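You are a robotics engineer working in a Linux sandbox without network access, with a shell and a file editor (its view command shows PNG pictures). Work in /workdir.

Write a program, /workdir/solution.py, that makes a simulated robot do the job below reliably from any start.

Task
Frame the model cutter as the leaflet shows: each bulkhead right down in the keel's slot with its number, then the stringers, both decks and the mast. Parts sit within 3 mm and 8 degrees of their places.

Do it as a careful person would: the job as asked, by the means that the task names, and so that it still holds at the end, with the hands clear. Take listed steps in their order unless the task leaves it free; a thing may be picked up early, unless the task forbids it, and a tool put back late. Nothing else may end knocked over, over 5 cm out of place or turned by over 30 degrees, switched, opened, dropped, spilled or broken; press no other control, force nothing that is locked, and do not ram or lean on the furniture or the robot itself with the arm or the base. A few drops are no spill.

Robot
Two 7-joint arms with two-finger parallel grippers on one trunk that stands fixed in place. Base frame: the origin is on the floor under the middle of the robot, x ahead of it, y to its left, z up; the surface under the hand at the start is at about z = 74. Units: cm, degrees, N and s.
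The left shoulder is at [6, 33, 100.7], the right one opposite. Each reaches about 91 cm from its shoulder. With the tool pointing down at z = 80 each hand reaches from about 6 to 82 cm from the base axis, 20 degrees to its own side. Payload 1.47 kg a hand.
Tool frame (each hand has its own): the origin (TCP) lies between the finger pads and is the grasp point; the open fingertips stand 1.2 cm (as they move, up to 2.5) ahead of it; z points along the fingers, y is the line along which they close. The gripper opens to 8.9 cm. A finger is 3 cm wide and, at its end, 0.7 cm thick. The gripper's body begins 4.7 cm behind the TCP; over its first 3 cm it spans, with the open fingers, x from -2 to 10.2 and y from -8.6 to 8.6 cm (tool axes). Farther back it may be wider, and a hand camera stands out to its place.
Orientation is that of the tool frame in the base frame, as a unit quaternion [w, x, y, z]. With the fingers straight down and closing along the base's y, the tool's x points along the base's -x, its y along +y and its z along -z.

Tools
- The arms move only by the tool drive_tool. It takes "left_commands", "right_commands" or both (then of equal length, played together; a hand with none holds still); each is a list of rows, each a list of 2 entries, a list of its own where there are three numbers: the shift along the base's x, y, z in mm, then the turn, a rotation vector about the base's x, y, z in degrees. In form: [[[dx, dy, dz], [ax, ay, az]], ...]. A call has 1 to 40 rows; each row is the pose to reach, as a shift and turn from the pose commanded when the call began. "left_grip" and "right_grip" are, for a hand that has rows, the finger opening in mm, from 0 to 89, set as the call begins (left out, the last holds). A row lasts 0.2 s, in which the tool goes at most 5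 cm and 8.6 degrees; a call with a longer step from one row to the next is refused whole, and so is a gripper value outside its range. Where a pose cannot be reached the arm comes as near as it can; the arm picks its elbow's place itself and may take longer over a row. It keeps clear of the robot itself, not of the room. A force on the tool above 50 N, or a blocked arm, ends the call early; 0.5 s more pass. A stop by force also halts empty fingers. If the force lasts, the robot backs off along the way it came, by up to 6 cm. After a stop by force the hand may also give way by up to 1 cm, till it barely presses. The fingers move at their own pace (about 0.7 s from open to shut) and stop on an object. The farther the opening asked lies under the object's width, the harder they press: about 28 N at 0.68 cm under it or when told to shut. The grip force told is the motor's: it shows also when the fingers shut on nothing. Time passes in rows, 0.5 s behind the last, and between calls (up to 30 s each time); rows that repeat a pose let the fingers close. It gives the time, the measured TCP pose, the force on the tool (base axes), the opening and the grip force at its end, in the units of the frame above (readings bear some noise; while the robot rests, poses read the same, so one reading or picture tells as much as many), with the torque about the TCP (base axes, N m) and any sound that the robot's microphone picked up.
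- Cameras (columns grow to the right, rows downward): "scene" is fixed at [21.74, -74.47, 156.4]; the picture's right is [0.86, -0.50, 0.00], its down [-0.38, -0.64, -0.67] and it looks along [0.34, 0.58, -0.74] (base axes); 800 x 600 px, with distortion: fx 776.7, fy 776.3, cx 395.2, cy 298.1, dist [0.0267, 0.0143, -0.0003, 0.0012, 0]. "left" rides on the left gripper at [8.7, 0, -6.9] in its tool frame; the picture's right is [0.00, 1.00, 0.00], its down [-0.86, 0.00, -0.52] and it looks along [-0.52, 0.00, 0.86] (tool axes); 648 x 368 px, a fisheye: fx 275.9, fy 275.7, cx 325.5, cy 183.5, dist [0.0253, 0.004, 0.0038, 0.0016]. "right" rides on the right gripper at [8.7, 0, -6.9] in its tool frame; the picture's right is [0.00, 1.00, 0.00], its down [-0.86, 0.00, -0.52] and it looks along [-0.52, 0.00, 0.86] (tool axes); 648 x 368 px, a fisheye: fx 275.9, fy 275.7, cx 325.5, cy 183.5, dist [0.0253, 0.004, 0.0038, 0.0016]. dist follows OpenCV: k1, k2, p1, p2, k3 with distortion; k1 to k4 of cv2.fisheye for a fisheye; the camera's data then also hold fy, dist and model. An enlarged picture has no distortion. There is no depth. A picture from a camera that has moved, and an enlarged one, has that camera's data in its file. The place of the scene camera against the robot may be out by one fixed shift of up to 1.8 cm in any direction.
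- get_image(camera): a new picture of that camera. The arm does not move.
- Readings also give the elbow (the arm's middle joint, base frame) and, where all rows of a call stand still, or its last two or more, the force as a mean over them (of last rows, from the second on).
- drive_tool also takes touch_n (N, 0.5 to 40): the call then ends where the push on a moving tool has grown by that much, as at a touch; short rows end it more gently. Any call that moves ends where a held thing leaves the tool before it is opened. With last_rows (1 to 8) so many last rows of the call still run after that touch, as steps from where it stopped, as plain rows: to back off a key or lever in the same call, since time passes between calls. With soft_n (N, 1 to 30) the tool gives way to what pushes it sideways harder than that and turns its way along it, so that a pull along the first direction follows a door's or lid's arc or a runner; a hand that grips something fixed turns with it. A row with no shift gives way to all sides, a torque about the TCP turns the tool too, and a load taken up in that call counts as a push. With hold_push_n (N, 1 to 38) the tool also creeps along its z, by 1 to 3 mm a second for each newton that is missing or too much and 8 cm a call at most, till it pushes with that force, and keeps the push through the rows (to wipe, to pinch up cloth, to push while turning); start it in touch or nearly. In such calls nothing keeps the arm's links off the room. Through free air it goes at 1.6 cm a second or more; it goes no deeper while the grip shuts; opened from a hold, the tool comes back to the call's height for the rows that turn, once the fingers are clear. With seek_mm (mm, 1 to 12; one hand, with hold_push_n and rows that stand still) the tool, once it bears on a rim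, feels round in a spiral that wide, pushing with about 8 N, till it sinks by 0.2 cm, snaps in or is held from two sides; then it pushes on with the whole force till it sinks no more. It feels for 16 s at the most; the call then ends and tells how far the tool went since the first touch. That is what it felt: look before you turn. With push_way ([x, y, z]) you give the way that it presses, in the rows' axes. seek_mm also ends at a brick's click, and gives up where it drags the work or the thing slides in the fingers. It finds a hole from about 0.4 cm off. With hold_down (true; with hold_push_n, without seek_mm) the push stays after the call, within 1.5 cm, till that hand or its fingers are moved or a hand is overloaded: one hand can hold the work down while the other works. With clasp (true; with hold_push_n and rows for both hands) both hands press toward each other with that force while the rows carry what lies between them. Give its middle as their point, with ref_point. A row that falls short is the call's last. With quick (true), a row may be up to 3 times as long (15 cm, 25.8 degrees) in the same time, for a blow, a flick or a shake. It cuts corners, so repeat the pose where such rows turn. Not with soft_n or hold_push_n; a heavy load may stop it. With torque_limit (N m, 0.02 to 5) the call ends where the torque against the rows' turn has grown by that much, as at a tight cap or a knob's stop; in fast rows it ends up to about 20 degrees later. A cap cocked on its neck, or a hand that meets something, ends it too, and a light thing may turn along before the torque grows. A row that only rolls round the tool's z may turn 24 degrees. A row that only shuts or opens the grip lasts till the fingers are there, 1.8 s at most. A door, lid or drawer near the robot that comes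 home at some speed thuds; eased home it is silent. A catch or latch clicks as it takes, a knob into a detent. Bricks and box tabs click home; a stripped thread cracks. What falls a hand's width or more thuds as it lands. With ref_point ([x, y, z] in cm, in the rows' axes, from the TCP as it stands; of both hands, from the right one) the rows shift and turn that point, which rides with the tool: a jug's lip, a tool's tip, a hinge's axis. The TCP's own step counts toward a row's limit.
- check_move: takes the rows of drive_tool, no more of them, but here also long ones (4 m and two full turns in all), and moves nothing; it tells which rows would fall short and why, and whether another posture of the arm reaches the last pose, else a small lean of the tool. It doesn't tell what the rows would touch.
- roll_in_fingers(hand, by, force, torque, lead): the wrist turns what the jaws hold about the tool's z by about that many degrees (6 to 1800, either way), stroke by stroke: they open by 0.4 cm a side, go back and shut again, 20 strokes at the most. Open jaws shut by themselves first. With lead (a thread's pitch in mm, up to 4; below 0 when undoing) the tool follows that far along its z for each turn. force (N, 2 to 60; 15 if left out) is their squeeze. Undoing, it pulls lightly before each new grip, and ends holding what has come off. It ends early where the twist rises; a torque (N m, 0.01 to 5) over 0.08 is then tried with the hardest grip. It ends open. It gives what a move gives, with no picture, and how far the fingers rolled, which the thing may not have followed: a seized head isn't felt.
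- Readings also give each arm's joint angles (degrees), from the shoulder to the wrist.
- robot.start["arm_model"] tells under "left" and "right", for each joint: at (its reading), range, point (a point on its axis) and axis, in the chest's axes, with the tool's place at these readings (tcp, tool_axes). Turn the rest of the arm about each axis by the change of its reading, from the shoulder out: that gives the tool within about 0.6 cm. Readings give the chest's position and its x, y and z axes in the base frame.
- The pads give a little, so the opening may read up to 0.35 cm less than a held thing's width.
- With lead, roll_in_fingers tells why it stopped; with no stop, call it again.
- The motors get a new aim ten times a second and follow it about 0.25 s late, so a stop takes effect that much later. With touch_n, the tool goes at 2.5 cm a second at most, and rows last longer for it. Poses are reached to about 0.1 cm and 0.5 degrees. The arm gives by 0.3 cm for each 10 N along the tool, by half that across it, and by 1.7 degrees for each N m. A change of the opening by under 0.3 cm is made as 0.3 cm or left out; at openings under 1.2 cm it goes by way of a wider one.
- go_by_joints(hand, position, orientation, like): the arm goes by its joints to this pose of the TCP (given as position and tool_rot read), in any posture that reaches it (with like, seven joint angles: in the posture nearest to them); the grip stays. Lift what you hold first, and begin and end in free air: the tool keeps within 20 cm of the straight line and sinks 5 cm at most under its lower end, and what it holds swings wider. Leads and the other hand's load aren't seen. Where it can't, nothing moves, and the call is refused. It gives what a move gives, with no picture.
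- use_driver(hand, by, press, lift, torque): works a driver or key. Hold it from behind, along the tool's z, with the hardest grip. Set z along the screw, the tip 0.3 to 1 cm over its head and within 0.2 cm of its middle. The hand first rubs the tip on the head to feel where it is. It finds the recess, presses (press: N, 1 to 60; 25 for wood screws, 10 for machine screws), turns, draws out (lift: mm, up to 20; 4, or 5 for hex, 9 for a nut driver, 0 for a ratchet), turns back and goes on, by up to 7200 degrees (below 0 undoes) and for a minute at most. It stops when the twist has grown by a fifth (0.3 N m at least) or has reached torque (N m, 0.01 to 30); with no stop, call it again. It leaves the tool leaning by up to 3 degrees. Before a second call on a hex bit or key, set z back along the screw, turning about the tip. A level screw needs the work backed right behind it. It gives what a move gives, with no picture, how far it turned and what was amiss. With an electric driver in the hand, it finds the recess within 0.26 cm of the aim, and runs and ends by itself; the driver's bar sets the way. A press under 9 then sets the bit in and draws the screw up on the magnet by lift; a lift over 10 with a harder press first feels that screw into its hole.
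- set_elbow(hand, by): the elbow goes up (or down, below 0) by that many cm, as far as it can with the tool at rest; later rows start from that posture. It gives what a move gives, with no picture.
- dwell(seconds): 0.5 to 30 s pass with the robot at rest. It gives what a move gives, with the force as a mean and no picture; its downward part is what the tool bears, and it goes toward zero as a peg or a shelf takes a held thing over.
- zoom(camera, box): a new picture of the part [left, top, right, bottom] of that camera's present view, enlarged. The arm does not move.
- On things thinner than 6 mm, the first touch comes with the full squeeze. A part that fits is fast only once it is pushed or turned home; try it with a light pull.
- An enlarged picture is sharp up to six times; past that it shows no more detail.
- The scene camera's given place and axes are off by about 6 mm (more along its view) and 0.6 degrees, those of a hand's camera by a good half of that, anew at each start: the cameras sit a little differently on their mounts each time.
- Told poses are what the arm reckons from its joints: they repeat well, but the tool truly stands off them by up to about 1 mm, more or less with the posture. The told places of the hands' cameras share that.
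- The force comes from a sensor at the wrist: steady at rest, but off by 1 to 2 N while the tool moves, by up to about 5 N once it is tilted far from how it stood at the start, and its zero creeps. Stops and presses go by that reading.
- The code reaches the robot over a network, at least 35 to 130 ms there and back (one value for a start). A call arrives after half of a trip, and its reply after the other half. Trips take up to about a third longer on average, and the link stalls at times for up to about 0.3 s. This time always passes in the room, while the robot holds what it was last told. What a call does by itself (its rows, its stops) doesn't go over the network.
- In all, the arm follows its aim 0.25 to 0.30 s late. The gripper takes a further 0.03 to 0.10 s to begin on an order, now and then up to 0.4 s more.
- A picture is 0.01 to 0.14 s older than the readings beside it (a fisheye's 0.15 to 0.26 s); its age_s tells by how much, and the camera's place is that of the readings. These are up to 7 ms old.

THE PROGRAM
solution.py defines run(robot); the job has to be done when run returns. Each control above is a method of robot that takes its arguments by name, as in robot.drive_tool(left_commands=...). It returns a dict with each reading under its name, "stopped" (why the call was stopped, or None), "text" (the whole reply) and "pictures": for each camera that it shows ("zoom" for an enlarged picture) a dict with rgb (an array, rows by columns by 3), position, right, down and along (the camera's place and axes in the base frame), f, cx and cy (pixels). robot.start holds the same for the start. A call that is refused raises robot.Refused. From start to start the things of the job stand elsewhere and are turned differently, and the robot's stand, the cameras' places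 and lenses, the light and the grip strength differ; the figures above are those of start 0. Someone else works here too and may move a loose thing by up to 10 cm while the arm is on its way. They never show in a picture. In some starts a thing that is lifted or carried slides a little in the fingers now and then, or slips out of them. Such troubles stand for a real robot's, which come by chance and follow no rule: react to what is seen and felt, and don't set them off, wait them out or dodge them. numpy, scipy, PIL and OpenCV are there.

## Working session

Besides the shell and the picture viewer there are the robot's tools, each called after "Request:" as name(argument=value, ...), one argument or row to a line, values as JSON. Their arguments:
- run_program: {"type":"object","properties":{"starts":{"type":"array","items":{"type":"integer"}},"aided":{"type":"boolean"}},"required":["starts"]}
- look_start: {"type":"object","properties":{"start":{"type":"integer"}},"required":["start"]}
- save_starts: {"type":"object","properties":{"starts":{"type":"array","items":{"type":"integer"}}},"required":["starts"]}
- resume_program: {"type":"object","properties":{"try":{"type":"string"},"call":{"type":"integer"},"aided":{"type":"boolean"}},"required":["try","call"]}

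Start 0 reads:
time: 0.0
left_position: [37.57, 10.97, 108.58]
left_tool_rot: [-0.001, -0.002, 1.0, 0.001]
left_ft_force: [0.0, 0.0, 0.0]
left_ft_torque: [0.0, 0.0, 0.0]
left_gripper_width: 8.88
left_finger_force: 0.0
left_joint angles: [60.5, -19.4, -21.0, 115.5, -6.9, 82.9, -138.4]
left_elbow: [5.09, 38.38, 130.01]
right_position: [36.37, -14.59, 108.46]
right_tool_rot: [0.0, 0.0, 1.0, 0.0]
right_ft_force: [0.0, 0.0, 0.0]
right_ft_torque: [0.0, 0.0, 0.0]
right_gripper_width: 8.88
right_finger_force: 0.1
right_joint angles: [59.2, -26.1, -21.6, 120.7, -9.4, 83.9, -139.3]
right_elbow: [3.3, -41.3, 129.19]
chest position: [0.01, 0.01, 100.7]
chest axes: [[1.0, 0.0004, 0.0], [-0.0004, 1.0, 0.0], [0.0, 0.0, 1.0]]
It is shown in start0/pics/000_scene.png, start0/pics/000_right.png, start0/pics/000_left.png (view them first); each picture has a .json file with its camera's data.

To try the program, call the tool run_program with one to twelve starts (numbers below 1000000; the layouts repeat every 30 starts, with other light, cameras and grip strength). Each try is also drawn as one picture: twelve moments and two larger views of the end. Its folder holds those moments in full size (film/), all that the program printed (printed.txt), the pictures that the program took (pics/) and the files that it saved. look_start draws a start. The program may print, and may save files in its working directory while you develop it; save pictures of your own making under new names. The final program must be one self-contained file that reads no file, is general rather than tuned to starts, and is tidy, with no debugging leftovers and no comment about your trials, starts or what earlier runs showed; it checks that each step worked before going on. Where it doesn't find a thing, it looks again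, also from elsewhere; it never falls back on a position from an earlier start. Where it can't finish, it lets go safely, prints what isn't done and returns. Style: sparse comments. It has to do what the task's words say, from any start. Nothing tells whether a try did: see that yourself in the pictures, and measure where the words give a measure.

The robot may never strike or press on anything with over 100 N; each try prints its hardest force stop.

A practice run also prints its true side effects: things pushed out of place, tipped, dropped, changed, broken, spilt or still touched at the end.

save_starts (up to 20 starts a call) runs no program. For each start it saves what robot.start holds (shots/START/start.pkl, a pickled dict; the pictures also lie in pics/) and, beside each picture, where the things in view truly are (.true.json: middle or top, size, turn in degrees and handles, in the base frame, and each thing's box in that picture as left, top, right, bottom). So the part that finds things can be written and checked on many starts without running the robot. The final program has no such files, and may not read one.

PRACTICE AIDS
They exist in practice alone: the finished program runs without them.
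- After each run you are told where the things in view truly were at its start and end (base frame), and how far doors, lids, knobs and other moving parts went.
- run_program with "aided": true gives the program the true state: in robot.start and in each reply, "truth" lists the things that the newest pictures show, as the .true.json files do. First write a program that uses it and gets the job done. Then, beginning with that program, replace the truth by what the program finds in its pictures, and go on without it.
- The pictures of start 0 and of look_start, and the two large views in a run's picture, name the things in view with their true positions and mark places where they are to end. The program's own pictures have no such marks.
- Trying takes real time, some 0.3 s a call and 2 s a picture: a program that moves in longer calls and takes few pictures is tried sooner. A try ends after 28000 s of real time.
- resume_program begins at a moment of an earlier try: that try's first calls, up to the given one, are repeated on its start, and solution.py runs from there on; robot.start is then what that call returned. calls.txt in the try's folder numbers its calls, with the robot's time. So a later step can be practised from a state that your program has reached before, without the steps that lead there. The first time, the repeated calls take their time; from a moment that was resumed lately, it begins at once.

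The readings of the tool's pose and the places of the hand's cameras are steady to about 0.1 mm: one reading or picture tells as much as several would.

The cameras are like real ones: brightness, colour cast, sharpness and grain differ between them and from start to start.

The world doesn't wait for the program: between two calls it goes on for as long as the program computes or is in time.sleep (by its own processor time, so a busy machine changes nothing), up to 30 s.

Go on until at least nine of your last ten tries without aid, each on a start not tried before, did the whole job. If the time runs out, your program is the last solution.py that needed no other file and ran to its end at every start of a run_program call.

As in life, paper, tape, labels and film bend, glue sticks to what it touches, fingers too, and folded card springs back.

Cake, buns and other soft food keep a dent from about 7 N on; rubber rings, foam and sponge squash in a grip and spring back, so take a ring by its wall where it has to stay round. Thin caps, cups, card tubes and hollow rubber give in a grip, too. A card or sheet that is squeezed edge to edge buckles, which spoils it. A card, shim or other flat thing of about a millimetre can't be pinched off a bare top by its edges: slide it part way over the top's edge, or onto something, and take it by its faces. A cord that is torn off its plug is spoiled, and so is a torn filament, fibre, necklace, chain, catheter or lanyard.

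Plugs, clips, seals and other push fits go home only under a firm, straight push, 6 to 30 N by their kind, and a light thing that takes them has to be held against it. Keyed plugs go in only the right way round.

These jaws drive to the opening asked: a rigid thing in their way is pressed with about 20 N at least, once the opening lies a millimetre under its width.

```bash
cd /workdir; ls -laR . | head -60; cat start0/pics/*.json; nproc; free -g; python3 -c "import cv2, scipy, numpy, sys; print(cv2.__version__, scipy.__version__, numpy.__version__, sys.version)"
```

```text
.:
total 16
drwxr-xr-x  4 agent agent 4096 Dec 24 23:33 .
drwxr-xr-x 22 root  root  4096 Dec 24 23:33 ..
drwxr-xr-x  2 agent agent 4096 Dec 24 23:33 pics
drwxr-xr-x  3 agent agent 4096 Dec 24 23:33 start0

./pics:
total 8
drwxr-xr-x 2 agent agent 4096 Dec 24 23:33 .
drwxr-xr-x 4 agent agent 4096 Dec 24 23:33 ..

./start0:
total 12
drwxr-xr-x 3 agent agent 4096 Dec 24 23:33 .
drwxr-xr-x 4 agent agent 4096 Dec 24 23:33 ..
drwxr-xr-x 2 agent agent 4096 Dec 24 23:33 pics

./start0/pics:
total 1420
drwxr-xr-x 2 agent agent   4096 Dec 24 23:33 .
drwxr-xr-x 3 agent agent   4096 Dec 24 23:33 ..
-rw-r--r-- 1 agent agent    266 Jan  1  1970 000_left.json
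-rw-r--r-- 1 agent agent 378923 Jan  1  1970 000_left.png
-rw-r--r-- 1 agent agent    268 Jan  1  1970 000_right.json
-rw-r--r-- 1 agent agent 366524 Jan  1  1970 000_right.png
-rw-r--r-- 1 agent agent    274 Jan  1  1970 000_scene.json
-rw-r--r-- 1 agent agent 680138 Jan  1  1970 000_scene.png
{"position": [28.86, 10.99, 115.6], "right": [-0.0037, 1.0, 0.0016], "down": [0.8572, 0.0023, 0.5151], "along": [0.5151, 0.0033, -0.8572], "f": 275.9, "cx": 325.5, "cy": 183.5, "fy": 275.7, "dist": [0.0253, 0.004, 0.0038, 0.0016], "model": "fisheye", "age_s": 0.187}{"position": [27.62, -14.65, 115.43], "right": [-0.0005, 1.0, 0.0002], "down": [0.8558, 0.0004, 0.5173], "along": [0.5173, 0.0004, -0.8558], "f": 275.9, "cx": 325.5, "cy": 183.5, "fy": 275.7, "dist": [0.0253, 0.004, 0.0038, 0.0016], "model": "fisheye", "age_s": 0.179}{"position": [21.74, -74.47, 156.4], "right": [0.8633, -0.5046, 0.0], "down": [-0.3752, -0.6419, -0.6688], "along": [0.3375, 0.5774, -0.7435], "f": 776.7, "cx": 395.2, "cy": 298.1, "fy": 776.3, "dist": [0.0267, 0.0143, -0.0003, 0.0012, 0], "model": "radial", "age_s": 0.029}2
               total        used        free      shared  buff/cache   available
Mem:               3           0           3           0           0           3
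Swap:              0           0           0
4.12.0 1.16.1 2.3.5 3.13.15 (main, Aug  5 2026, 12:25:43) [GCC 15.3.0]
```

View /workdir/start0/pics/000_scene.png

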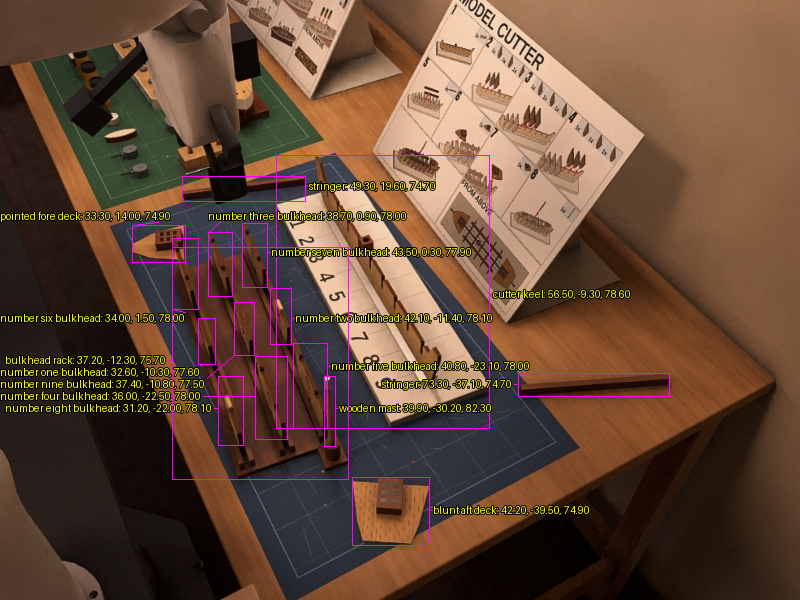

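View /workdir/start0/pics/000_right.png

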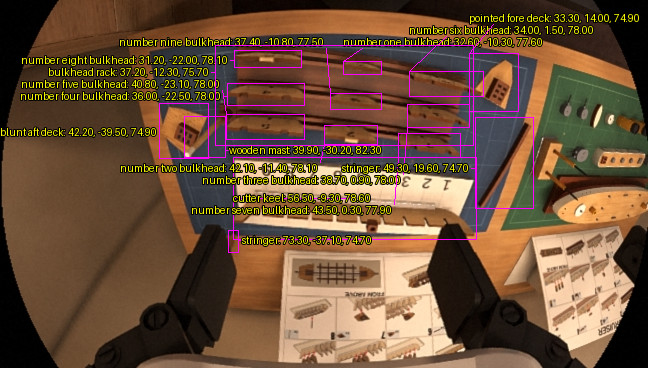

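View /workdir/start0/pics/000_left.png

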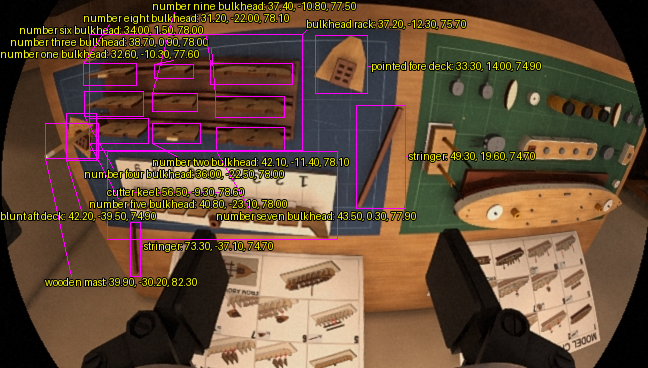

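Request:
save_starts(
  starts=[0,1,2,3,4,5,6,7,8,9,10,11,12,13,14,15,16,17,18,19],
)

```text
shots/0: start.pkl, pics/000_scene.true.json, pics/000_right.true.json, pics/000_left.true.json
shots/1: start.pkl, pics/000_scene.true.json, pics/000_right.true.json, pics/000_left.true.json
shots/2: start.pkl, pics/000_scene.true.json, pics/000_right.true.json, pics/000_left.true.json
shots/3: start.pkl, pics/000_scene.true.json, pics/000_right.true.json, pics/000_left.true.json
shots/4: start.pkl, pics/000_scene.true.json, pics/000_right.true.json, pics/000_left.true.json
shots/5: start.pkl, pics/000_scene.true.json, pics/000_right.true.json, pics/000_left.true.json
shots/6: start.pkl, pics/000_scene.true.json, pics/000_right.true.json, pics/000_left.true.json
shots/7: start.pkl, pics/000_scene.true.json, pics/000_right.true.json, pics/000_left.true.json
shots/8: start.pkl, pics/000_scene.true.json, pics/000_right.true.json, pics/000_left.true.json
shots/9: start.pkl, pics/000_scene.true.json, pics/000_right.true.json, pics/000_left.true.json
shots/10: start.pkl, pics/000_scene.true.json, pics/000_right.true.json, pics/000_left.true.json
shots/11: start.pkl, pics/000_scene.true.json, pics/000_right.true.json, pics/000_left.true.json
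shots/12: start.pkl, pics/000_scene.true.json, pics/000_right.true.json, pics/000_left.true.json
shots/13: start.pkl, pics/000_scene.true.json, pics/000_right.true.json, pics/000_left.true.json
shots/14: start.pkl, pics/000_scene.true.json, pics/000_right.true.json, pics/000_left.true.json
shots/15: start.pkl, pics/000_scene.true.json, pics/000_right.true.json, pics/000_left.true.json
shots/16: start.pkl, pics/000_scene.true.json, pics/000_right.true.json, pics/000_left.true.json
shots/17: start.pkl, pics/000_scene.true.json, pics/000_right.true.json, pics/000_left.true.json
shots/18: start.pkl, pics/000_scene.true.json, pics/000_right.true.json, pics/000_left.true.json
shots/19: start.pkl, pics/000_scene.true.json, pics/000_right.true.json, pics/000_left.true.json
```

Request:
look_start(
  start=1,
)

```text
time: 0.0
left_position: [44.13, 13.92, 99.03]
left_tool_rot: [0.0, 0.0, 1.0, 0.0]
left_ft_force: [0.0, 0.0, 0.0]
left_ft_torque: [0.0, 0.0, 0.0]
left_gripper_width: 8.88
left_finger_force: 0.1
left_joint angles: [39.9, -9.3, -12.6, 122.9, -2.2, 66.2, -151.6]
left_elbow: [6.99, 33.68, 130.41]
right_position: [45.19, -26.26, 98.85]
right_tool_rot: [0.0, 0.0, 1.0, 0.0]
right_ft_force: [0.0, 0.0, 0.0]
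right_ft_torque: [0.0, 0.0, 0.0]
right_gripper_width: 8.88
right_finger_force: 0.0
right_joint angles: [91.4, -45.2, -63.8, 125.6, -40.1, 81.0, -136.1]
right_elbow: [11.18, -52.01, 123.02]
chest position: [0.0, -0.01, 100.7]
chest axes: [[1.0, 0.0004, 0.0], [-0.0004, 1.0, 0.0], [0.0, 0.0, 1.0]]
pictures: runs/002_start1/pics/000_scene.png, runs/002_start1/pics/000_right.png, runs/002_start1/pics/000_left.png
```

```bash
cd /workdir; cat shots/0/pics/000_scene.true.json; echo; python3 -c "
import pickle
d=pickle.load(open('shots/0/start.pkl','rb'))
for k,v in d.items():
    if k=='pictures':
        for c,p in v.items(): print(c,{a:(b if a!='rgb' else b.shape) for a,b in p.items()})
    else: print(k,v)
"; ls -R shots/0 runs
```

```text
{"time_s": 0.0, "things": [{"name": "cutter keel", "centre": [56.5, -9.3, 78.6], "size": [43.0, 13.6, 9.2], "yaw": -95.0, "tilt": 0, "foot_top_z": [74.0, 83.2], "box": [276, 155, 489, 428]}, {"name": "number one bulkhead", "centre": [32.6, -10.3, 77.6], "size": [4.8, 0.5, 5.6], "yaw": -97.0, "tilt": 0, "foot_top_z": [74.8, 80.4], "box": [198, 318, 215, 364]}, {"name": "number two bulkhead", "centre": [42.1, -11.4, 78.1], "size": [7.2, 0.5, 6.7], "yaw": -97.0, "tilt": 0, "foot_top_z": [74.8, 81.5], "box": [270, 288, 291, 344]}, {"name": "number three bulkhead", "centre": [38.7, 0.9, 78.0], "size": [9.0, 0.5, 6.4], "yaw": -97.0, "tilt": 0, "foot_top_z": [74.8, 81.2], "box": [208, 232, 232, 296]}, {"name": "number four bulkhead", "centre": [36.0, -22.5, 78.0], "size": [10.0, 0.5, 6.4], "yaw": -97.0, "tilt": 0, "foot_top_z": [74.8, 81.2], "box": [255, 356, 287, 439]}, {"name": "number five bulkhead", "centre": [40.8, -23.1, 78.0], "size": [10.6, 0.5, 6.4], "yaw": -97.0, "tilt": 0, "foot_top_z": [74.8, 81.2], "box": [293, 343, 327, 428]}, {"name":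 "number six bulkhead", "centre": [34.0, 1.5, 78.0], "size": [10.3, 0.5, 6.4], "yaw": -97.0, "tilt": 0, "foot_top_z": [74.8, 81.2], "box": [172, 238, 198, 309]}, {"name": "number seven bulkhead", "centre": [43.5, 0.3, 77.9], "size": [9.6, 0.5, 6.3], "yaw": -97.0, "tilt": 0, "foot_top_z": [74.8, 81.1], "box": [242, 223, 267, 287]}, {"name": "number eight bulkhead", "centre": [31.2, -22.0, 78.1], "size": [8.4, 0.5, 6.6], "yaw": -97.0, "tilt": 0, "foot_top_z": [74.8, 81.4], "box": [218, 376, 243, 445]}, {"name": "number nine bulkhead", "centre": [37.4, -10.8, 77.5], "size": [6.6, 0.5, 5.5], "yaw": -97.0, "tilt": 0, "foot_top_z": [74.8, 80.3], "box": [234, 302, 254, 355]}, {"name": "stringer", "centre": [49.3, 19.6, 74.7], "size": [19.0, 0.8, 1.4], "yaw": -17.0, "tilt": 0, "foot_top_z": [74.0, 75.4], "box": [182, 176, 305, 201]}, {"name": "stringer", "centre": [73.3, -37.1, 74.7], "size": [19.0, 0.8, 1.4], "yaw": -24.0, "tilt": 0, "foot_top_z": [74.0, 75.4], "box": [518, 373, 669, 396]}, {"name": "pointed fore deck", "centre": [33.3, 14.0, 74.9], "size": [7.4, 7.6, 1.8], "yaw": -19.0, "tilt": 0, "foot_top_z": [74.0, 75.8], "box": [132, 225, 185, 262]}, {"name": "blunt aft deck", "centre": [42.2, -39.5, 74.9], "size": [7.0, 8.8, 1.8], "yaw": -123.0, "tilt": 0, "foot_top_z": [74.0, 75.8], "box": [352, 477, 429, 545]}, {"name": "wooden mast", "centre": [39.9, -30.2, 82.3], "size": [0.8, 0.8, 15.0], "yaw": 83.0, "tilt": 0, "foot_top_z": [74.8, 89.8], "box": [324, 376, 335, 446]}, {"name": "bulkhead rack", "centre": [37.2, -12.3, 75.7], "size": [37.9, 12.4, 3.4], "yaw": -97.0, "tilt": 0, "foot_top_z": [74.0, 77.4], "box": [172, 247, 348, 479]}]}
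stopped None
text time: 0.0
left_position: [37.57, 10.97, 108.58]
left_tool_rot: [-0.001, -0.002, 1.0, 0.001]
left_ft_force: [0.0, 0.0, 0.0]
left_ft_torque: [0.0, 0.0, 0.0]
left_gripper_width: 8.88
left_finger_force: 0.0
left_joint angles: [60.5, -19.4, -21.0, 115.5, -6.9, 82.9, -138.4]
left_elbow: [5.09, 38.38, 130.01]
right_position: [36.37, -14.59, 108.46]
right_tool_rot: [0.0, 0.0, 1.0, 0.0]
right_ft_force: [0.0, 0.0, 0.0]
right_ft_torque: [0.0, 0.0, 0.0]
right_gripper_width: 8.88
right_finger_force: 0.1
right_joint angles: [59.2, -26.1, -21.6, 120.7, -9.4, 83.9, -139.3]
right_elbow: [3.3, -41.3, 129.19]
chest position: [0.01, 0.01, 100.7]
chest axes: [[1.0, 0.0004, 0.0], [-0.0004, 1.0, 0.0], [0.0, 0.0, 1.0]]
time 0.0
left_position [37.57, 10.97, 108.58]
left_tool_rot [-0.001, -0.002, 1.0, 0.001]
left_ft_force [0.0, 0.0, 0.0]
left_ft_torque [0.0, 0.0, 0.0]
left_gripper_width 8.88
left_finger_force 0.0
left_joint angles [60.5, -19.4, -21.0, 115.5, -6.9, 82.9, -138.4]
left_elbow [5.09, 38.38, 130.01]
right_position [36.37, -14.59, 108.46]
right_tool_rot [0.0, 0.0, 1.0, 0.0]
right_ft_force [0.0, 0.0, 0.0]
right_ft_torque [0.0, 0.0, 0.0]
right_gripper_width 8.88
right_finger_force 0.1
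right_joint angles [59.2, -26.1, -21.6, 120.7, -9.4, 83.9, -139.3]
right_elbow [3.3, -41.3, 129.19]
chest position [0.01, 0.01, 100.7]
chest axes [[1.0, 0.0004, 0.0], [-0.0004, 1.0, 0.0], [0.0, 0.0, 1.0]]
scene {'position': array([ 21.74, -74.47, 156.4 ]), 'right': array([ 0.8633, -0.5046,  0.    ]), 'down': array([-0.3752, -0.6419, -0.6688]), 'along': array([ 0.3375,  0.5774, -0.7435]), 'f': 776.7, 'cx': 395.2, 'cy': 298.1, 'fy': 776.3, 'dist': array([ 0.0267,  0.0143, -0.0003,  0.0012,  0.    ]), 'model': 'radial', 'age_s': 0.029, 'rgb': (600, 800, 3)}
right {'position': array([ 27.62, -14.65, 115.43]), 'right': array([-5.e-04,  1.e+00,  2.e-04]), 'down': array([8.558e-01, 4.000e-04, 5.173e-01]), 'along': array([ 5.173e-01,  4.000e-04, -8.558e-01]), 'f': 275.9, 'cx': 325.5, 'cy': 183.5, 'fy': 275.7, 'dist': array([0.0253, 0.004 , 0.0038, 0.0016]), 'model': 'fisheye', 'age_s': 0.179, 'rgb': (368, 648, 3)}
left {'position': array([ 28.86,  10.99, 115.6 ]), 'right': array([-0.0037,  1.    ,  0.0016]), 'down': array([0.8572, 0.0023, 0.5151]), 'along': array([ 0.5151,  0.0033, -0.8572]), 'f': 275.9, 'cx': 325.5, 'cy': 183.5, 'fy': 275.7, 'dist': array([0.0253, 0.004 , 0.0038, 0.0016]), 'model': 'fisheye', 'age_s': 0.187, 'rgb': (368, 648, 3)}
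arm_model {'left': {'at': [60.48, -19.41, -21.02, 115.5, -6.88, 82.89, -138.42], 'range': [[-175.0, 175.0], [-116.0, 118.0], [-175.0, 175.0], [-3.0, 181.0], [-175.0, 175.0], [-95.0, 178.0], [-175.0, 175.0]], 'point': [[6.0, 33.0, 0.0], [6.0, 33.0, 0.0], [1.2, 41.47, 27.63], [5.12, 38.38, 29.26], [31.93, 15.95, 32.58], [31.93, 15.95, 32.58], [37.61, 10.93, 22.86]], 'axis': [[0.0, 0.0, -1.0], [0.8702, 0.4927, 0.0], [0.1638, -0.2892, -0.9431], [0.6456, 0.7543, -0.1192], [-0.7437, 0.6565, 0.126], [0.6617, 0.7497, -0.0004], [0.002, -0.0012, 1.0]], 'slides': [False, False, False, False, False, False, False], 'tcp': [37.58, 10.95, 7.88], 'tool_axes': [[-1.0, -0.0026, 0.002], [-0.0026, 1.0, 0.0012], [-0.002, 0.0012, -1.0]]}, 'right': {'at': [59.22, -26.12, -21.61, 120.66, -9.41, 83.92, -139.35], 'range': [[-175.0, 175.0], [-116.0, 118.0], [-175.0, 175.0], [-3.0, 181.0], [-175.0, 175.0], [-95.0, 178.0], [-175.0, 175.0]], 'point': [[6.0, -33.0, 0.0], [6.0, -33.0, 0.0], [-0.6, -44.08, 26.31], [3.3, -41.31, 28.46], [30.58, -19.56, 32.44], [30.58, -19.56, 32.44], [36.35, -14.61, 22.74]], 'axis': [[0.0, 0.0, 1.0], [-0.8591, 0.5118, 0.0], [-0.2253, -0.3783, 0.8978], [-0.6296, 0.7598, 0.1621], [0.7545, 0.6477, -0.1057], [-0.6514, 0.7587, -0.0004], [0.0004, -0.0002, -1.0]], 'slides': [False, False, False, False, False, False, False], 'tcp': [36.36, -14.61, 7.76], 'tool_axes': [[-1.0, 0.0001, -0.0004], [0.0001, 1.0, -0.0002], [0.0004, -0.0002, -1.0]]}}
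runs:
002_start1

runs/002_start1:
pics

runs/002_start1/pics:
000_left.json
000_left.png
000_right.json
000_right.png
000_scene.json
000_scene.png

shots/0:
pics
start.pkl

shots/0/pics:
000_left.json
000_left.png
000_left.true.json
000_right.json
000_right.png
000_right.true.json
000_scene.json
000_scene.png
000_scene.true.json
```

View /workdir/runs/002_start1/pics/000_scene.png

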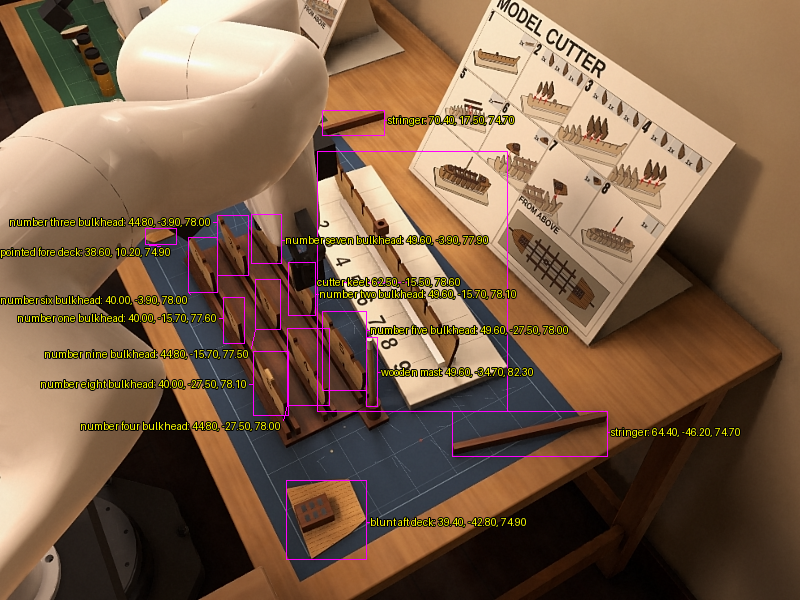

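View /workdir/shots/0/pics/000_scene.png

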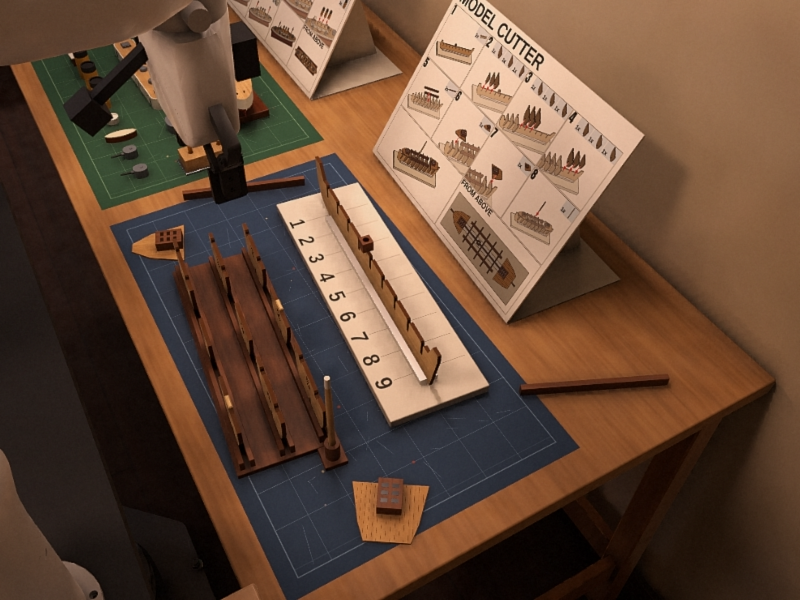

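Request:
save_starts(
  starts=[20,21,22,23,24,25,26,27,28,29],
)

```text
shots/20: start.pkl, pics/000_scene.true.json, pics/000_right.true.json, pics/000_left.true.json
shots/21: start.pkl, pics/000_scene.true.json, pics/000_right.true.json, pics/000_left.true.json
shots/22: start.pkl, pics/000_scene.true.json, pics/000_right.true.json, pics/000_left.true.json
shots/23: start.pkl, pics/000_scene.true.json, pics/000_right.true.json, pics/000_left.true.json
shots/24: start.pkl, pics/000_scene.true.json, pics/000_right.true.json, pics/000_left.true.json
shots/25: start.pkl, pics/000_scene.true.json, pics/000_right.true.json, pics/000_left.true.json
shots/26: start.pkl, pics/000_scene.true.json, pics/000_right.true.json, pics/000_left.true.json
shots/27: start.pkl, pics/000_scene.true.json, pics/000_right.true.json, pics/000_left.true.json
shots/28: start.pkl, pics/000_scene.true.json, pics/000_right.true.json, pics/000_left.true.json
shots/29: start.pkl, pics/000_scene.true.json, pics/000_right.true.json, pics/000_left.true.json
```

```bash
cd /workdir; mkdir -p dev; cat > dev/tab.py <<'E'
import json,pickle,numpy as np
for s in range(30):
    T={}
    for c in ['scene','left','right']:
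        for t in json.load(open(f'shots/{s}/pics/000_{c}.true.json'))['things']:
            T[(t['name'],tuple(t['centre']))]=t
    d=pickle.load(open(f'shots/{s}/start.pkl','rb'))
    print('==',s,d['left_position'],d['right_position'],d['chest position'],d['pictures']['scene']['position'])
    rack=[t for t in T.values() if t['name']=='bulkhead rack'][0]
    a=np.radians(rack['yaw']);R=np.array([[np.cos(a),np.sin(a)],[-np.sin(a),np.cos(a)]])
    o=[]
    for t in T.values():
        if 'bulkhead' in t['name'] and 'rack' not in t['name']:
            l=R@(np.array(t['centre'][:2])-rack['centre'][:2])
            o.append(f"{t['name'].split()[1]}({l[0]:.1f},{l[1]:.1f},{t['yaw']-rack['yaw']:.0f},w{t['size'][0]})")
        else: print('  ',t['name'],t['centre'],t['size'],t['yaw'])
    print('  ',' '.join(o))
E
sleep 20; python3 dev/tab.py
```

```text
== 0 [37.57, 10.97, 108.58] [36.37, -14.59, 108.46] [0.01, 0.01, 100.7] [ 21.74 -74.47 156.4 ]
   cutter keel [56.5, -9.3, 78.6] [43.0, 13.6, 9.2] -95.0
   stringer [49.3, 19.6, 74.7] [19.0, 0.8, 1.4] -17.0
   stringer [73.3, -37.1, 74.7] [19.0, 0.8, 1.4] -24.0
   pointed fore deck [33.3, 14.0, 74.9] [7.4, 7.6, 1.8] -19.0
   blunt aft deck [42.2, -39.5, 74.9] [7.0, 8.8, 1.8] -123.0
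   wooden mast [39.9, -30.2, 82.3] [0.8, 0.8, 15.0] 83.0
   bulkhead rack [37.2, -12.3, 75.7] [37.9, 12.4, 3.4] -97.0
   one(-1.4,-4.8,0,w4.8) two(-1.5,4.8,0,w7.2) three(-13.3,-0.1,0,w9.0) four(10.3,0.1,0,w10.0) five(10.3,4.9,0,w10.6) six(-13.3,-4.9,0,w10.3) seven(-13.3,4.7,0,w9.6) eight(10.4,-4.8,0,w8.4) nine(-1.5,0.0,0,w6.6)
== 1 [44.13, 13.92, 99.03] [45.19, -26.26, 98.85] [0.0, -0.01, 100.7] [ 28.86 -78.68 155.05]Traceback (most recent call last):
  File "/workdir/dev/tab.py", line 9, in <module>
    rack=[t for t in T.values() if t['name']=='bulkhead rack'][0]
         ~~~~~~~~~~~~~~~~~~~~~~~~~~~~~~~~~~~~~~~~~~~~~~~~~~~~~^^^
IndexError: list index out of range
```

```bash
cd /workdir; cat > dev/tab.py <<'E'
import json,pickle,numpy as np
for s in range(30):
    T={}
    for c in ['scene','left','right']:
        for t in json.load(open(f'shots/{s}/pics/000_{c}.true.json'))['things']:
            T[(t['name'],tuple(t['centre']))]=t
    d=pickle.load(open(f'shots/{s}/start.pkl','rb'))
    print('==',s,d['left_position'],d['right_position'],d['pictures']['scene']['position'])
    B=[t for t in T.values() if 'number' in t['name']]
    c=np.mean([t['centre'][:2] for t in B],0)
    a=np.radians(B[0]['yaw']);R=np.array([[np.cos(a),np.sin(a)],[-np.sin(a),np.cos(a)]])
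    o=[];p=[]
    for t in T.values():
        if 'number' in t['name']:
            l=R@(np.array(t['centre'][:2])-c)
            o.append(f"{t['name'].split()[1]}({l[0]:.0f},{l[1]:.0f},{t['yaw']-B[0]['yaw']:.0f})")
        else: p.append(f"{t['name'].split()[-1] if 'deck' not in t['name'] else t['name'].split()[1]}{t['centre'][:2]}@{t['yaw']:.0f}")
    print('  ',' '.join(p))
    print('  ',c.round(1),B[0]['yaw'],' '.join(o))
E
python3 dev/tab.py
```

```text
== 0 [37.57, 10.97, 108.58] [36.37, -14.59, 108.46] [ 21.74 -74.47 156.4 ]
   keel[56.5, -9.3]@-95 stringer[49.3, 19.6]@-17 stringer[73.3, -37.1]@-24 fore[33.3, 14.0]@-19 aft[42.2, -39.5]@-123 mast[39.9, -30.2]@83 rack[37.2, -12.3]@-97
   [ 37.4 -10.8] -97.0 one(0,-5,0) two(-0,5,0) three(-12,-0,0) four(12,0,0) five(12,5,0) six(-12,-5,0) seven(-12,5,0) eight(12,-5,0) nine(-0,0,0)
== 1 [44.13, 13.92, 99.03] [45.19, -26.26, 98.85] [ 28.86 -78.68 155.05]
   keel[62.5, -15.5]@-95 stringer[70.4, 17.5]@175 stringer[64.4, -46.2]@-16 fore[38.6, 10.2]@36 aft[39.4, -42.8]@-6 mast[49.6, -34.7]@90 mast[49.4, 24.8]@-90
   [ 44.8 -15.7] -90.0 one(-0,-5,0) two(-0,5,0) three(-12,0,0) four(12,-0,0) five(12,5,0) six(-12,-5,0) seven(-12,5,0) eight(12,-5,0) nine(-0,0,0)
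== 2 [38.32, 7.87, 108.99] [41.89, -27.06, 107.21] [ 22.88 -10.85 177.42]
   keel[53.2, -13.7]@-91 stringer[58.4, 17.7]@-40 stringer[46.6, -42.7]@19 fore[30.6, 16.2]@-61 aft[28.4, -44.2]@122 mast[33.0, -33.9]@78 mast[39.4, 24.8]@-90
   [ 32.2 -14.4] -102.0 one(0,-5,0) two(-0,5,0) three(-12,-0,0) four(12,0,0) five(12,5,0) six(-12,-5,0) seven(-12,5,0) eight(12,-5,0) nine(0,0,0)
== 3 [46.09, 4.24, 99.01] [39.12, -24.6, 109.05] [ 18.64 -86.97 144.42]
   keel[63.9, -22.2]@-90 stringer[73.2, 6.6]@164 stringer[55.9, -49.4]@-161 fore[49.4, 7.4]@111 aft[40.5, -46.1]@176 mast[51.4, -36.2]@101 mast[49.4, 19.8]@-90
   [ 42.9 -18.5] -79.0 one(0,-5,0) two(-0,5,0) three(-12,-0,0) four(12,0,0) five(12,5,0) six(-12,-5,0) seven(-12,5,0) eight(12,-5,0) nine(0,0,0)
== 4 [38.14, 9.11, 107.25] [38.67, -25.48, 109.37] [ 24.2   54.65 143.7 ]
   keel[57.0, -16.6]@-87 stringer[68.0, 9.5]@12 stringer[62.5, -43.0]@-179 fore[43.9, 13.6]@89 aft[36.2, -45.4]@126 mast[41.0, -33.6]@93 mast[44.4, 24.8]@-90
   [ 35.1 -14.9] -87.0 one(0,-5,0) two(-0,5,0) three(-12,-0,0) four(12,0,0) five(12,5,0) six(-12,-5,0) seven(-12,5,0) eight(12,-5,0) nine(0,0,0)
== 5 [43.11, 16.88, 100.74] [44.55, -12.58, 99.31] [ 13.22 -76.96 149.24]
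   keel[56.0, -10.9]@-92 stringer[58.6, 17.2]@-17 stringer[64.4, -40.7]@169 fore[41.9, 20.7]@-145 aft[37.3, -35.8]@-59 mast[37.9, -24.3]@81 mast[44.4, 29.8]@-90
   [36.1 -4.8] -99.0 one(0,-5,0) two(0,5,0) three(-12,0,0) four(12,0,0) five(12,5,0) six(-12,-5,0) seven(-12,5,0) eight(12,-5,0) nine(-0,-0,0)
== 6 [37.19, 12.27, 109.08] [46.32, -22.18, 98.6] [-21.93  57.55 223.69]
   keel[61.8, -15.8]@-90 stringer[57.4, 14.5]@-155 stringer[60.5, -45.6]@-149 fore[41.4, 14.6]@0 aft[44.5, -42.9]@-109 mast[48.5, -32.2]@95 rack[42.2, -15.2]@-85
   [ 42.1 -13.7] -85.0 one(-0,-5,0) two(-0,5,0) three(-12,0,0) four(12,-0,0) five(12,5,0) six(-12,-5,0) seven(-12,5,0) eight(12,-5,0) nine(-0,0,0)
== 7 [45.75, 6.93, 102.87] [43.25, -41.03, 105.02] [ -9.19 -70.03 145.31]
   keel[57.8, -21.6]@-90 stringer[53.2, 11.3]@169 stringer[63.9, -47.1]@9 fore[35.3, 4.6]@28 aft[37.6, -52.3]@-82 mast[44.0, -40.0]@89 mast[44.4, 19.8]@-90
   [ 39.6 -20.9] -91.0 one(-0,-5,0) two(0,5,0) three(-12,0,0) four(12,-0,0) five(12,5,0) six(-12,-5,0) seven(-12,5,0) eight(12,-5,0) nine(0,-0,0)
== 8 [44.95, 11.07, 98.67] [40.92, -21.6, 105.06] [ 18.49   1.71 176.32]
   keel[50.7, -16.5]@-86 stringer[52.4, 15.5]@167 stringer[33.4, -47.7]@178 fore[34.8, 13.4]@-29 aft[35.2, -40.8]@-89 mast[38.1, -31.2]@95 mast[44.2, 24.8]@-90
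   [ 31.6 -12.7] -85.0 one(0,-5,0) two(-0,5,0) three(-12,-0,0) four(12,0,0) five(12,5,0) six(-12,-5,0) seven(-12,5,0) eight(12,-5,0) nine(-0,-0,0)
== 9 [42.48, 18.35, 102.63] [40.48, -22.42, 105.58] [ -1.1  112.27 182.19]
   keel[57.6, -12.7]@-84 stringer[53.4, 18.3]@16 stringer[54.0, -39.1]@-3 fore[37.1, 14.9]@107 aft[36.7, -39.7]@-146 mast[44.6, -29.7]@90 mast[44.4, 29.8]@-90
   [ 39.8 -10.7] -90.0 one(-0,-5,0) two(0,5,0) three(-12,0,0) four(12,-0,0) five(12,5,0) six(-12,-5,0) seven(-12,5,0) eight(12,-5,0) nine(0,0,0)
== 10 [44.86, 11.43, 99.88] [40.39, -22.55, 109.32] [ 17.98  59.96 150.2 ]
   keel[56.9, -9.9]@-92 stringer[55.4, 21.4]@26 stringer[63.3, -41.9]@-175 fore[39.2, 16.2]@-120 aft[39.4, -39.5]@112 mast[38.4, -30.9]@83 mast[44.4, 29.8]@-90
   [ 35.9 -11.4] -97.0 one(0,-5,0) two(-0,5,0) three(-12,0,0) four(12,0,0) five(12,5,0) six(-12,-5,0) seven(-12,5,0) eight(12,-5,0) nine(-0,-0,0)
== 11 [44.04, 14.19, 105.32] [40.38, -22.49, 104.87] [ 18.84 -68.87 156.93]
   keel[61.8, -12.2]@-96 stringer[58.1, 15.4]@6 stringer[68.5, -40.3]@1 fore[38.7, 16.7]@154 aft[40.4, -38.6]@99 mast[42.6, -30.2]@83 mast[49.4, 29.8]@-90
   [ 40.  -10.8] -97.0 one(0,-5,0) two(-0,5,0) three(-12,-0,0) four(12,0,0) five(12,5,0) six(-12,-5,0) seven(-12,5,0) eight(12,-5,0) nine(0,-0,0)
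== 12 [38.69, 5.6, 109.14] [37.59, -26.9, 106.8] [ 19.5  -68.75 165.67]
   keel[58.7, -18.6]@-91 stringer[65.5, 13.2]@7 stringer[49.5, -46.8]@-152 fore[36.0, 10.6]@67 aft[31.7, -48.1]@107 mast[41.0, -38.5]@89 rack[36.5, -20.9]@-91
   [ 36.6 -19.4] -91.0 one(-0,-5,0) two(0,5,0) three(-12,-0,0) four(12,0,0) five(12,5,0) six(-12,-5,0) seven(-12,5,0) eight(12,-5,0) nine(0,-0,0)
== 13 [43.18, 16.68, 107.28] [43.75, -15.1, 103.21] [ 26.08 -68.36 153.84]
   keel[57.7, -8.3]@89 stringer[50.6, 21.4]@-161 stringer[48.5, -39.7]@-160 fore[33.6, 22.3]@165 aft[31.5, -38.2]@-76 mast[44.6, -28.8]@100 rack[36.8, -12.4]@-80
   [ 36.5 -11. ] -80.0 one(-0,-5,0) two(-0,5,0) three(-12,-0,0) four(12,0,0) five(12,5,0) six(-12,-5,0) seven(-12,5,0) eight(12,-5,0) nine(0,-0,0)
== 14 [37.08, 12.81, 108.24] [40.97, -21.55, 108.75] [ 21.95 -76.92 139.69]
   keel[69.3, -9.2]@-87 stringer[65.1, 19.9]@27 stringer[77.0, -35.2]@-178 fore[43.7, 16.8]@61 aft[42.2, -40.0]@-105 mast[56.8, -28.2]@92 rack[51.2, -10.8]@-88
   [51.2 -9.4] -88.0 one(0,-5,0) two(-0,5,0) three(-12,-0,0) four(12,0,0) five(12,5,0) six(-12,-5,0) seven(-12,5,0) eight(12,-5,0) nine(0,0,0)
== 15 [44.07, 14.17, 106.56] [39.95, -23.35, 103.84] [ 14.11  91.25 154.16]
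   keel[57.2, -12.2]@-95 stringer[60.0, 18.9]@9 stringer[59.6, -40.5]@1 fore[38.2, 11.6]@147 aft[34.5, -42.8]@3 mast[40.3, -34.0]@89 rack[35.9, -16.4]@-91
   [ 35.9 -14.9] -91.0 one(-0,-5,0) two(0,5,0) three(-12,0,0) four(12,-0,0) five(12,5,0) six(-12,-5,0) seven(-12,5,0) eight(12,-5,0) nine(0,-0,0)
== 16 [38.72, 5.72, 107.13] [40.05, -23.31, 107.37] [ 33.82 -76.44 153.93]
   keel[51.6, -16.7]@-88 stringer[42.0, 17.0]@-11 stringer[49.4, -44.2]@0 fore[26.5, 12.4]@-174 aft[27.0, -41.2]@-97 mast[34.8, -33.8]@88 mast[39.4, 24.8]@-90
   [ 30.7 -14.7] -92.0 one(-0,-5,0) two(0,5,0) three(-12,-0,0) four(12,0,0) five(12,5,0) six(-12,-5,0) seven(-12,5,0) eight(12,-5,0) nine(-0,0,0)
== 17 [43.71, 15.16, 101.33] [43.16, -23.4, 109.3] [ 12.16 -79.41 138.93]
   keel[61.9, -11.6]@-86 stringer[71.2, 15.8]@167 stringer[56.3, -40.2]@14 fore[40.3, 17.0]@-6 aft[38.2, -39.4]@0 mast[44.6, -29.1]@90 mast[49.4, 29.8]@-90
   [ 39.8 -10.1] -90.0 one(0,-5,0) two(0,5,0) three(-12,0,0) four(12,-0,0) five(12,5,0) six(-12,-5,0) seven(-12,5,0) eight(12,-5,0) nine(0,-0,0)
== 18 [44.29, 13.32, 105.14] [42.8, -17.62, 103.5] [ 36.1  -67.11 152.99]
   keel[70.0, -10.8]@-89 stringer[60.0, 17.8]@160 stringer[61.2, -39.2]@-27 fore[43.8, 15.2]@-118 aft[43.8, -36.2]@-89 mast[52.7, -28.9]@85 rack[49.5, -11.0]@-95
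   [49.6 -9.5] -95.0 one(-0,-5,0) two(0,5,0) three(-12,0,0) four(12,-0,0) five(12,5,0) six(-12,-5,0) seven(-12,5,0) eight(12,-5,0) nine(-0,-0,0)
== 19 [41.92, 19.64, 104.63] [41.75, -20.01, 104.0] [ 27.84  60.95 139.33]
   keel[62.4, -9.3]@-87 stringer[54.7, 19.1]@-6 stringer[65.0, -39.7]@173 fore[39.2, 13.1]@-175 aft[48.4, -38.3]@169 mast[48.0, -29.1]@90 mast[49.4, 29.8]@-90
   [ 43.1 -10.1] -90.0 one(0,-5,0) two(0,5,0) three(-12,-0,0) four(12,0,0) five(12,5,0) six(-12,-5,0) seven(-12,5,0) eight(12,-5,0) nine(0,-0,0)
== 20 [44.02, 14.29, 99.94] [42.66, -18.02, 105.1] [ 19.75 -83.88 146.51]
   keel[58.5, -14.3]@-91 stringer[64.9, 19.2]@-9 stringer[52.3, -46.3]@-19 fore[40.1, 14.4]@44 aft[35.7, -42.9]@-86 mast[38.8, -30.7]@80 mast[44.4, 24.8]@-90
   [ 37.6 -11.1] -100.0 one(0,-5,0) two(0,5,0) three(-12,0,0) four(12,-0,0) five(12,5,0) six(-12,-5,0) seven(-12,5,0) eight(12,-5,0) nine(-0,0,0)
== 21 [44.81, 11.59, 102.4] [40.34, -22.82, 106.25] [ 20.49 -82.42 148.91]
   keel[50.0, -15.9]@-91 stringer[45.9, 14.0]@-39 stringer[47.0, -44.6]@30 fore[28.6, 15.4]@123 aft[28.1, -44.5]@-113 mast[38.0, -33.8]@96 mast[44.2, 24.8]@-90
   [ 31.1 -15.4] -84.0 one(0,-5,0) two(-0,5,0) three(-12,-0,0) four(12,0,0) five(12,5,0) six(-12,-5,0) seven(-12,5,0) eight(12,-5,0) nine(-0,-0,0)
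== 22 [45.34, 9.09, 104.16] [43.82, -34.46, 101.29] [ -2.18  38.96 195.08]
   keel[66.3, -21.4]@-86 stringer[71.1, 12.8]@136 stringer[68.9, -48.4]@173 fore[52.2, 8.7]@-42 aft[39.6, -44.7]@-161 mast[51.1, -36.0]@86 mast[54.4, 19.8]@-90
   [ 47.7 -16.7] -94.0 one(-0,-5,0) two(0,5,0) three(-12,0,0) four(12,-0,0) five(12,5,0) six(-12,-5,0) seven(-12,5,0) eight(12,-5,0) nine(-0,0,0)
== 23 [38.34, 8.03, 105.61] [37.08, -27.7, 108.84] [ 26.79 -83.77 141.6 ]
   keel[52.0, -13.2]@-91 stringer[45.6, 13.7]@7 stringer[49.5, -43.7]@-165 fore[28.7, 15.3]@-57 aft[33.1, -43.0]@105 mast[35.9, -34.5]@82 mast[39.4, 24.8]@-90
   [ 33.8 -15.1] -98.0 one(0,-5,0) two(-0,5,0) three(-12,-0,0) four(12,0,0) five(12,5,0) six(-12,-5,0) seven(-12,5,0) eight(12,-5,0) nine(0,0,0)
== 24 [43.13, 16.82, 99.5] [42.83, -17.53, 101.72] [ 40.45  81.29 105.31]
   keel[66.6, -12.2]@-90 stringer[74.6, 19.6]@-48 stringer[74.9, -39.2]@16 fore[46.8, 20.3]@26 aft[45.9, -38.7]@28 mast[51.8, -29.8]@83 mast[54.4, 29.8]@-90
   [ 49.4 -10.4] -97.0 one(-0,-5,0) two(0,5,0) three(-12,0,0) four(12,0,0) five(12,5,0) six(-12,-5,0) seven(-12,5,0) eight(12,-5,0) nine(0,-0,0)
== 25 [42.0, 19.37, 104.24] [43.85, -24.94, 101.86] [ 24.98  64.17 138.37]
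   keel[59.2, -10.8]@-94 stringer[59.0, 21.7]@-128 stringer[48.9, -41.6]@-144 fore[41.8, 13.5]@6 aft[33.4, -38.3]@105 mast[44.6, -29.7]@90 mast[44.4, 29.8]@-90
   [ 39.8 -10.7] -90.0 one(-0,-5,0) two(0,5,0) three(-12,0,0) four(12,-0,0) five(12,5,0) six(-12,-5,0) seven(-12,5,0) eight(12,-5,0) nine(0,0,0)
== 26 [38.1, 9.04, 108.44] [40.19, -22.94, 104.58] [ 23.02  53.91 143.42]
   keel[54.5, -16.5]@-87 stringer[51.3, 11.9]@170 stringer[45.2, -44.7]@20 fore[31.3, 17.7]@-169 aft[28.5, -40.5]@123 mast[40.5, -29.5]@86 rack[36.8, -11.7]@-94
   [ 36.9 -10.3] -94.0 one(0,-5,0) two(-0,5,0) three(-12,-0,0) four(12,0,0) five(12,5,0) six(-12,-5,0) seven(-12,5,0) eight(12,-5,0) nine(-0,0,0)
== 27 [44.42, 12.92, 103.78] [56.3, -33.91, 100.17] [  6.4   89.94 166.23]
   keel[56.9, -13.6]@-96 stringer[56.8, 22.1]@-87 stringer[53.7, -41.6]@24 fore[30.3, 17.1]@7 aft[38.3, -38.0]@-157 mast[42.6, -28.2]@90 mast[44.4, 29.8]@-90
   [37.7 -9.2] -90.0 one(0,-5,0) two(-0,5,0) three(-12,-0,0) four(12,0,0) five(12,5,0) six(-12,-5,0) seven(-12,5,0) eight(12,-5,0) nine(-0,0,0)
== 28 [44.68, 11.9, 98.9] [35.5, -16.47, 109.32] [ 25.11 -80.31 147.6 ]
   keel[60.4, -14.6]@-93 stringer[62.2, 18.3]@-158 stringer[62.6, -41.4]@-6 fore[46.1, 13.5]@173 aft[38.4, -39.5]@-115 mast[47.3, -30.5]@95 mast[49.4, 29.8]@-90
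   [ 40.7 -12. ] -85.0 one(0,-5,0) two(-0,5,0) three(-12,-0,0) four(12,0,0) five(12,5,0) six(-12,-5,0) seven(-12,5,0) eight(12,-5,0) nine(-0,-0,0)
== 29 [44.41, 12.87, 104.58] [38.96, -24.98, 106.23] [ 23.95  -0.94 180.1 ]
   keel[57.6, -9.0]@-90 stringer[46.0, 20.3]@174 stringer[59.6, -41.8]@22 fore[36.8, 9.9]@2 aft[33.2, -39.4]@92 mast[46.3, -32.4]@91 mast[44.4, 29.8]@-90
   [ 41.1 -13.5] -89.0 one(0,-5,0) two(-0,5,0) three(-12,-0,0) four(12,0,0) five(12,5,0) six(-12,-5,0) seven(-12,5,0) eight(12,-5,0) nine(0,0,0)
```

```bash
cd /workdir; python3 -c "
from PIL import Image
for name,ss in [('a',[13,2,8,29]),('b',[6,9,24,27])]:
    W=Image.new('RGB',(1600,1200))
    for i,s in enumerate(ss):
        W.paste(Image.open(f'shots/{s}/pics/000_scene.png'),((i%2)*800,(i//2)*600))
    W.save(f'dev/m_{name}.png')
"
```

```text
(no output)
```

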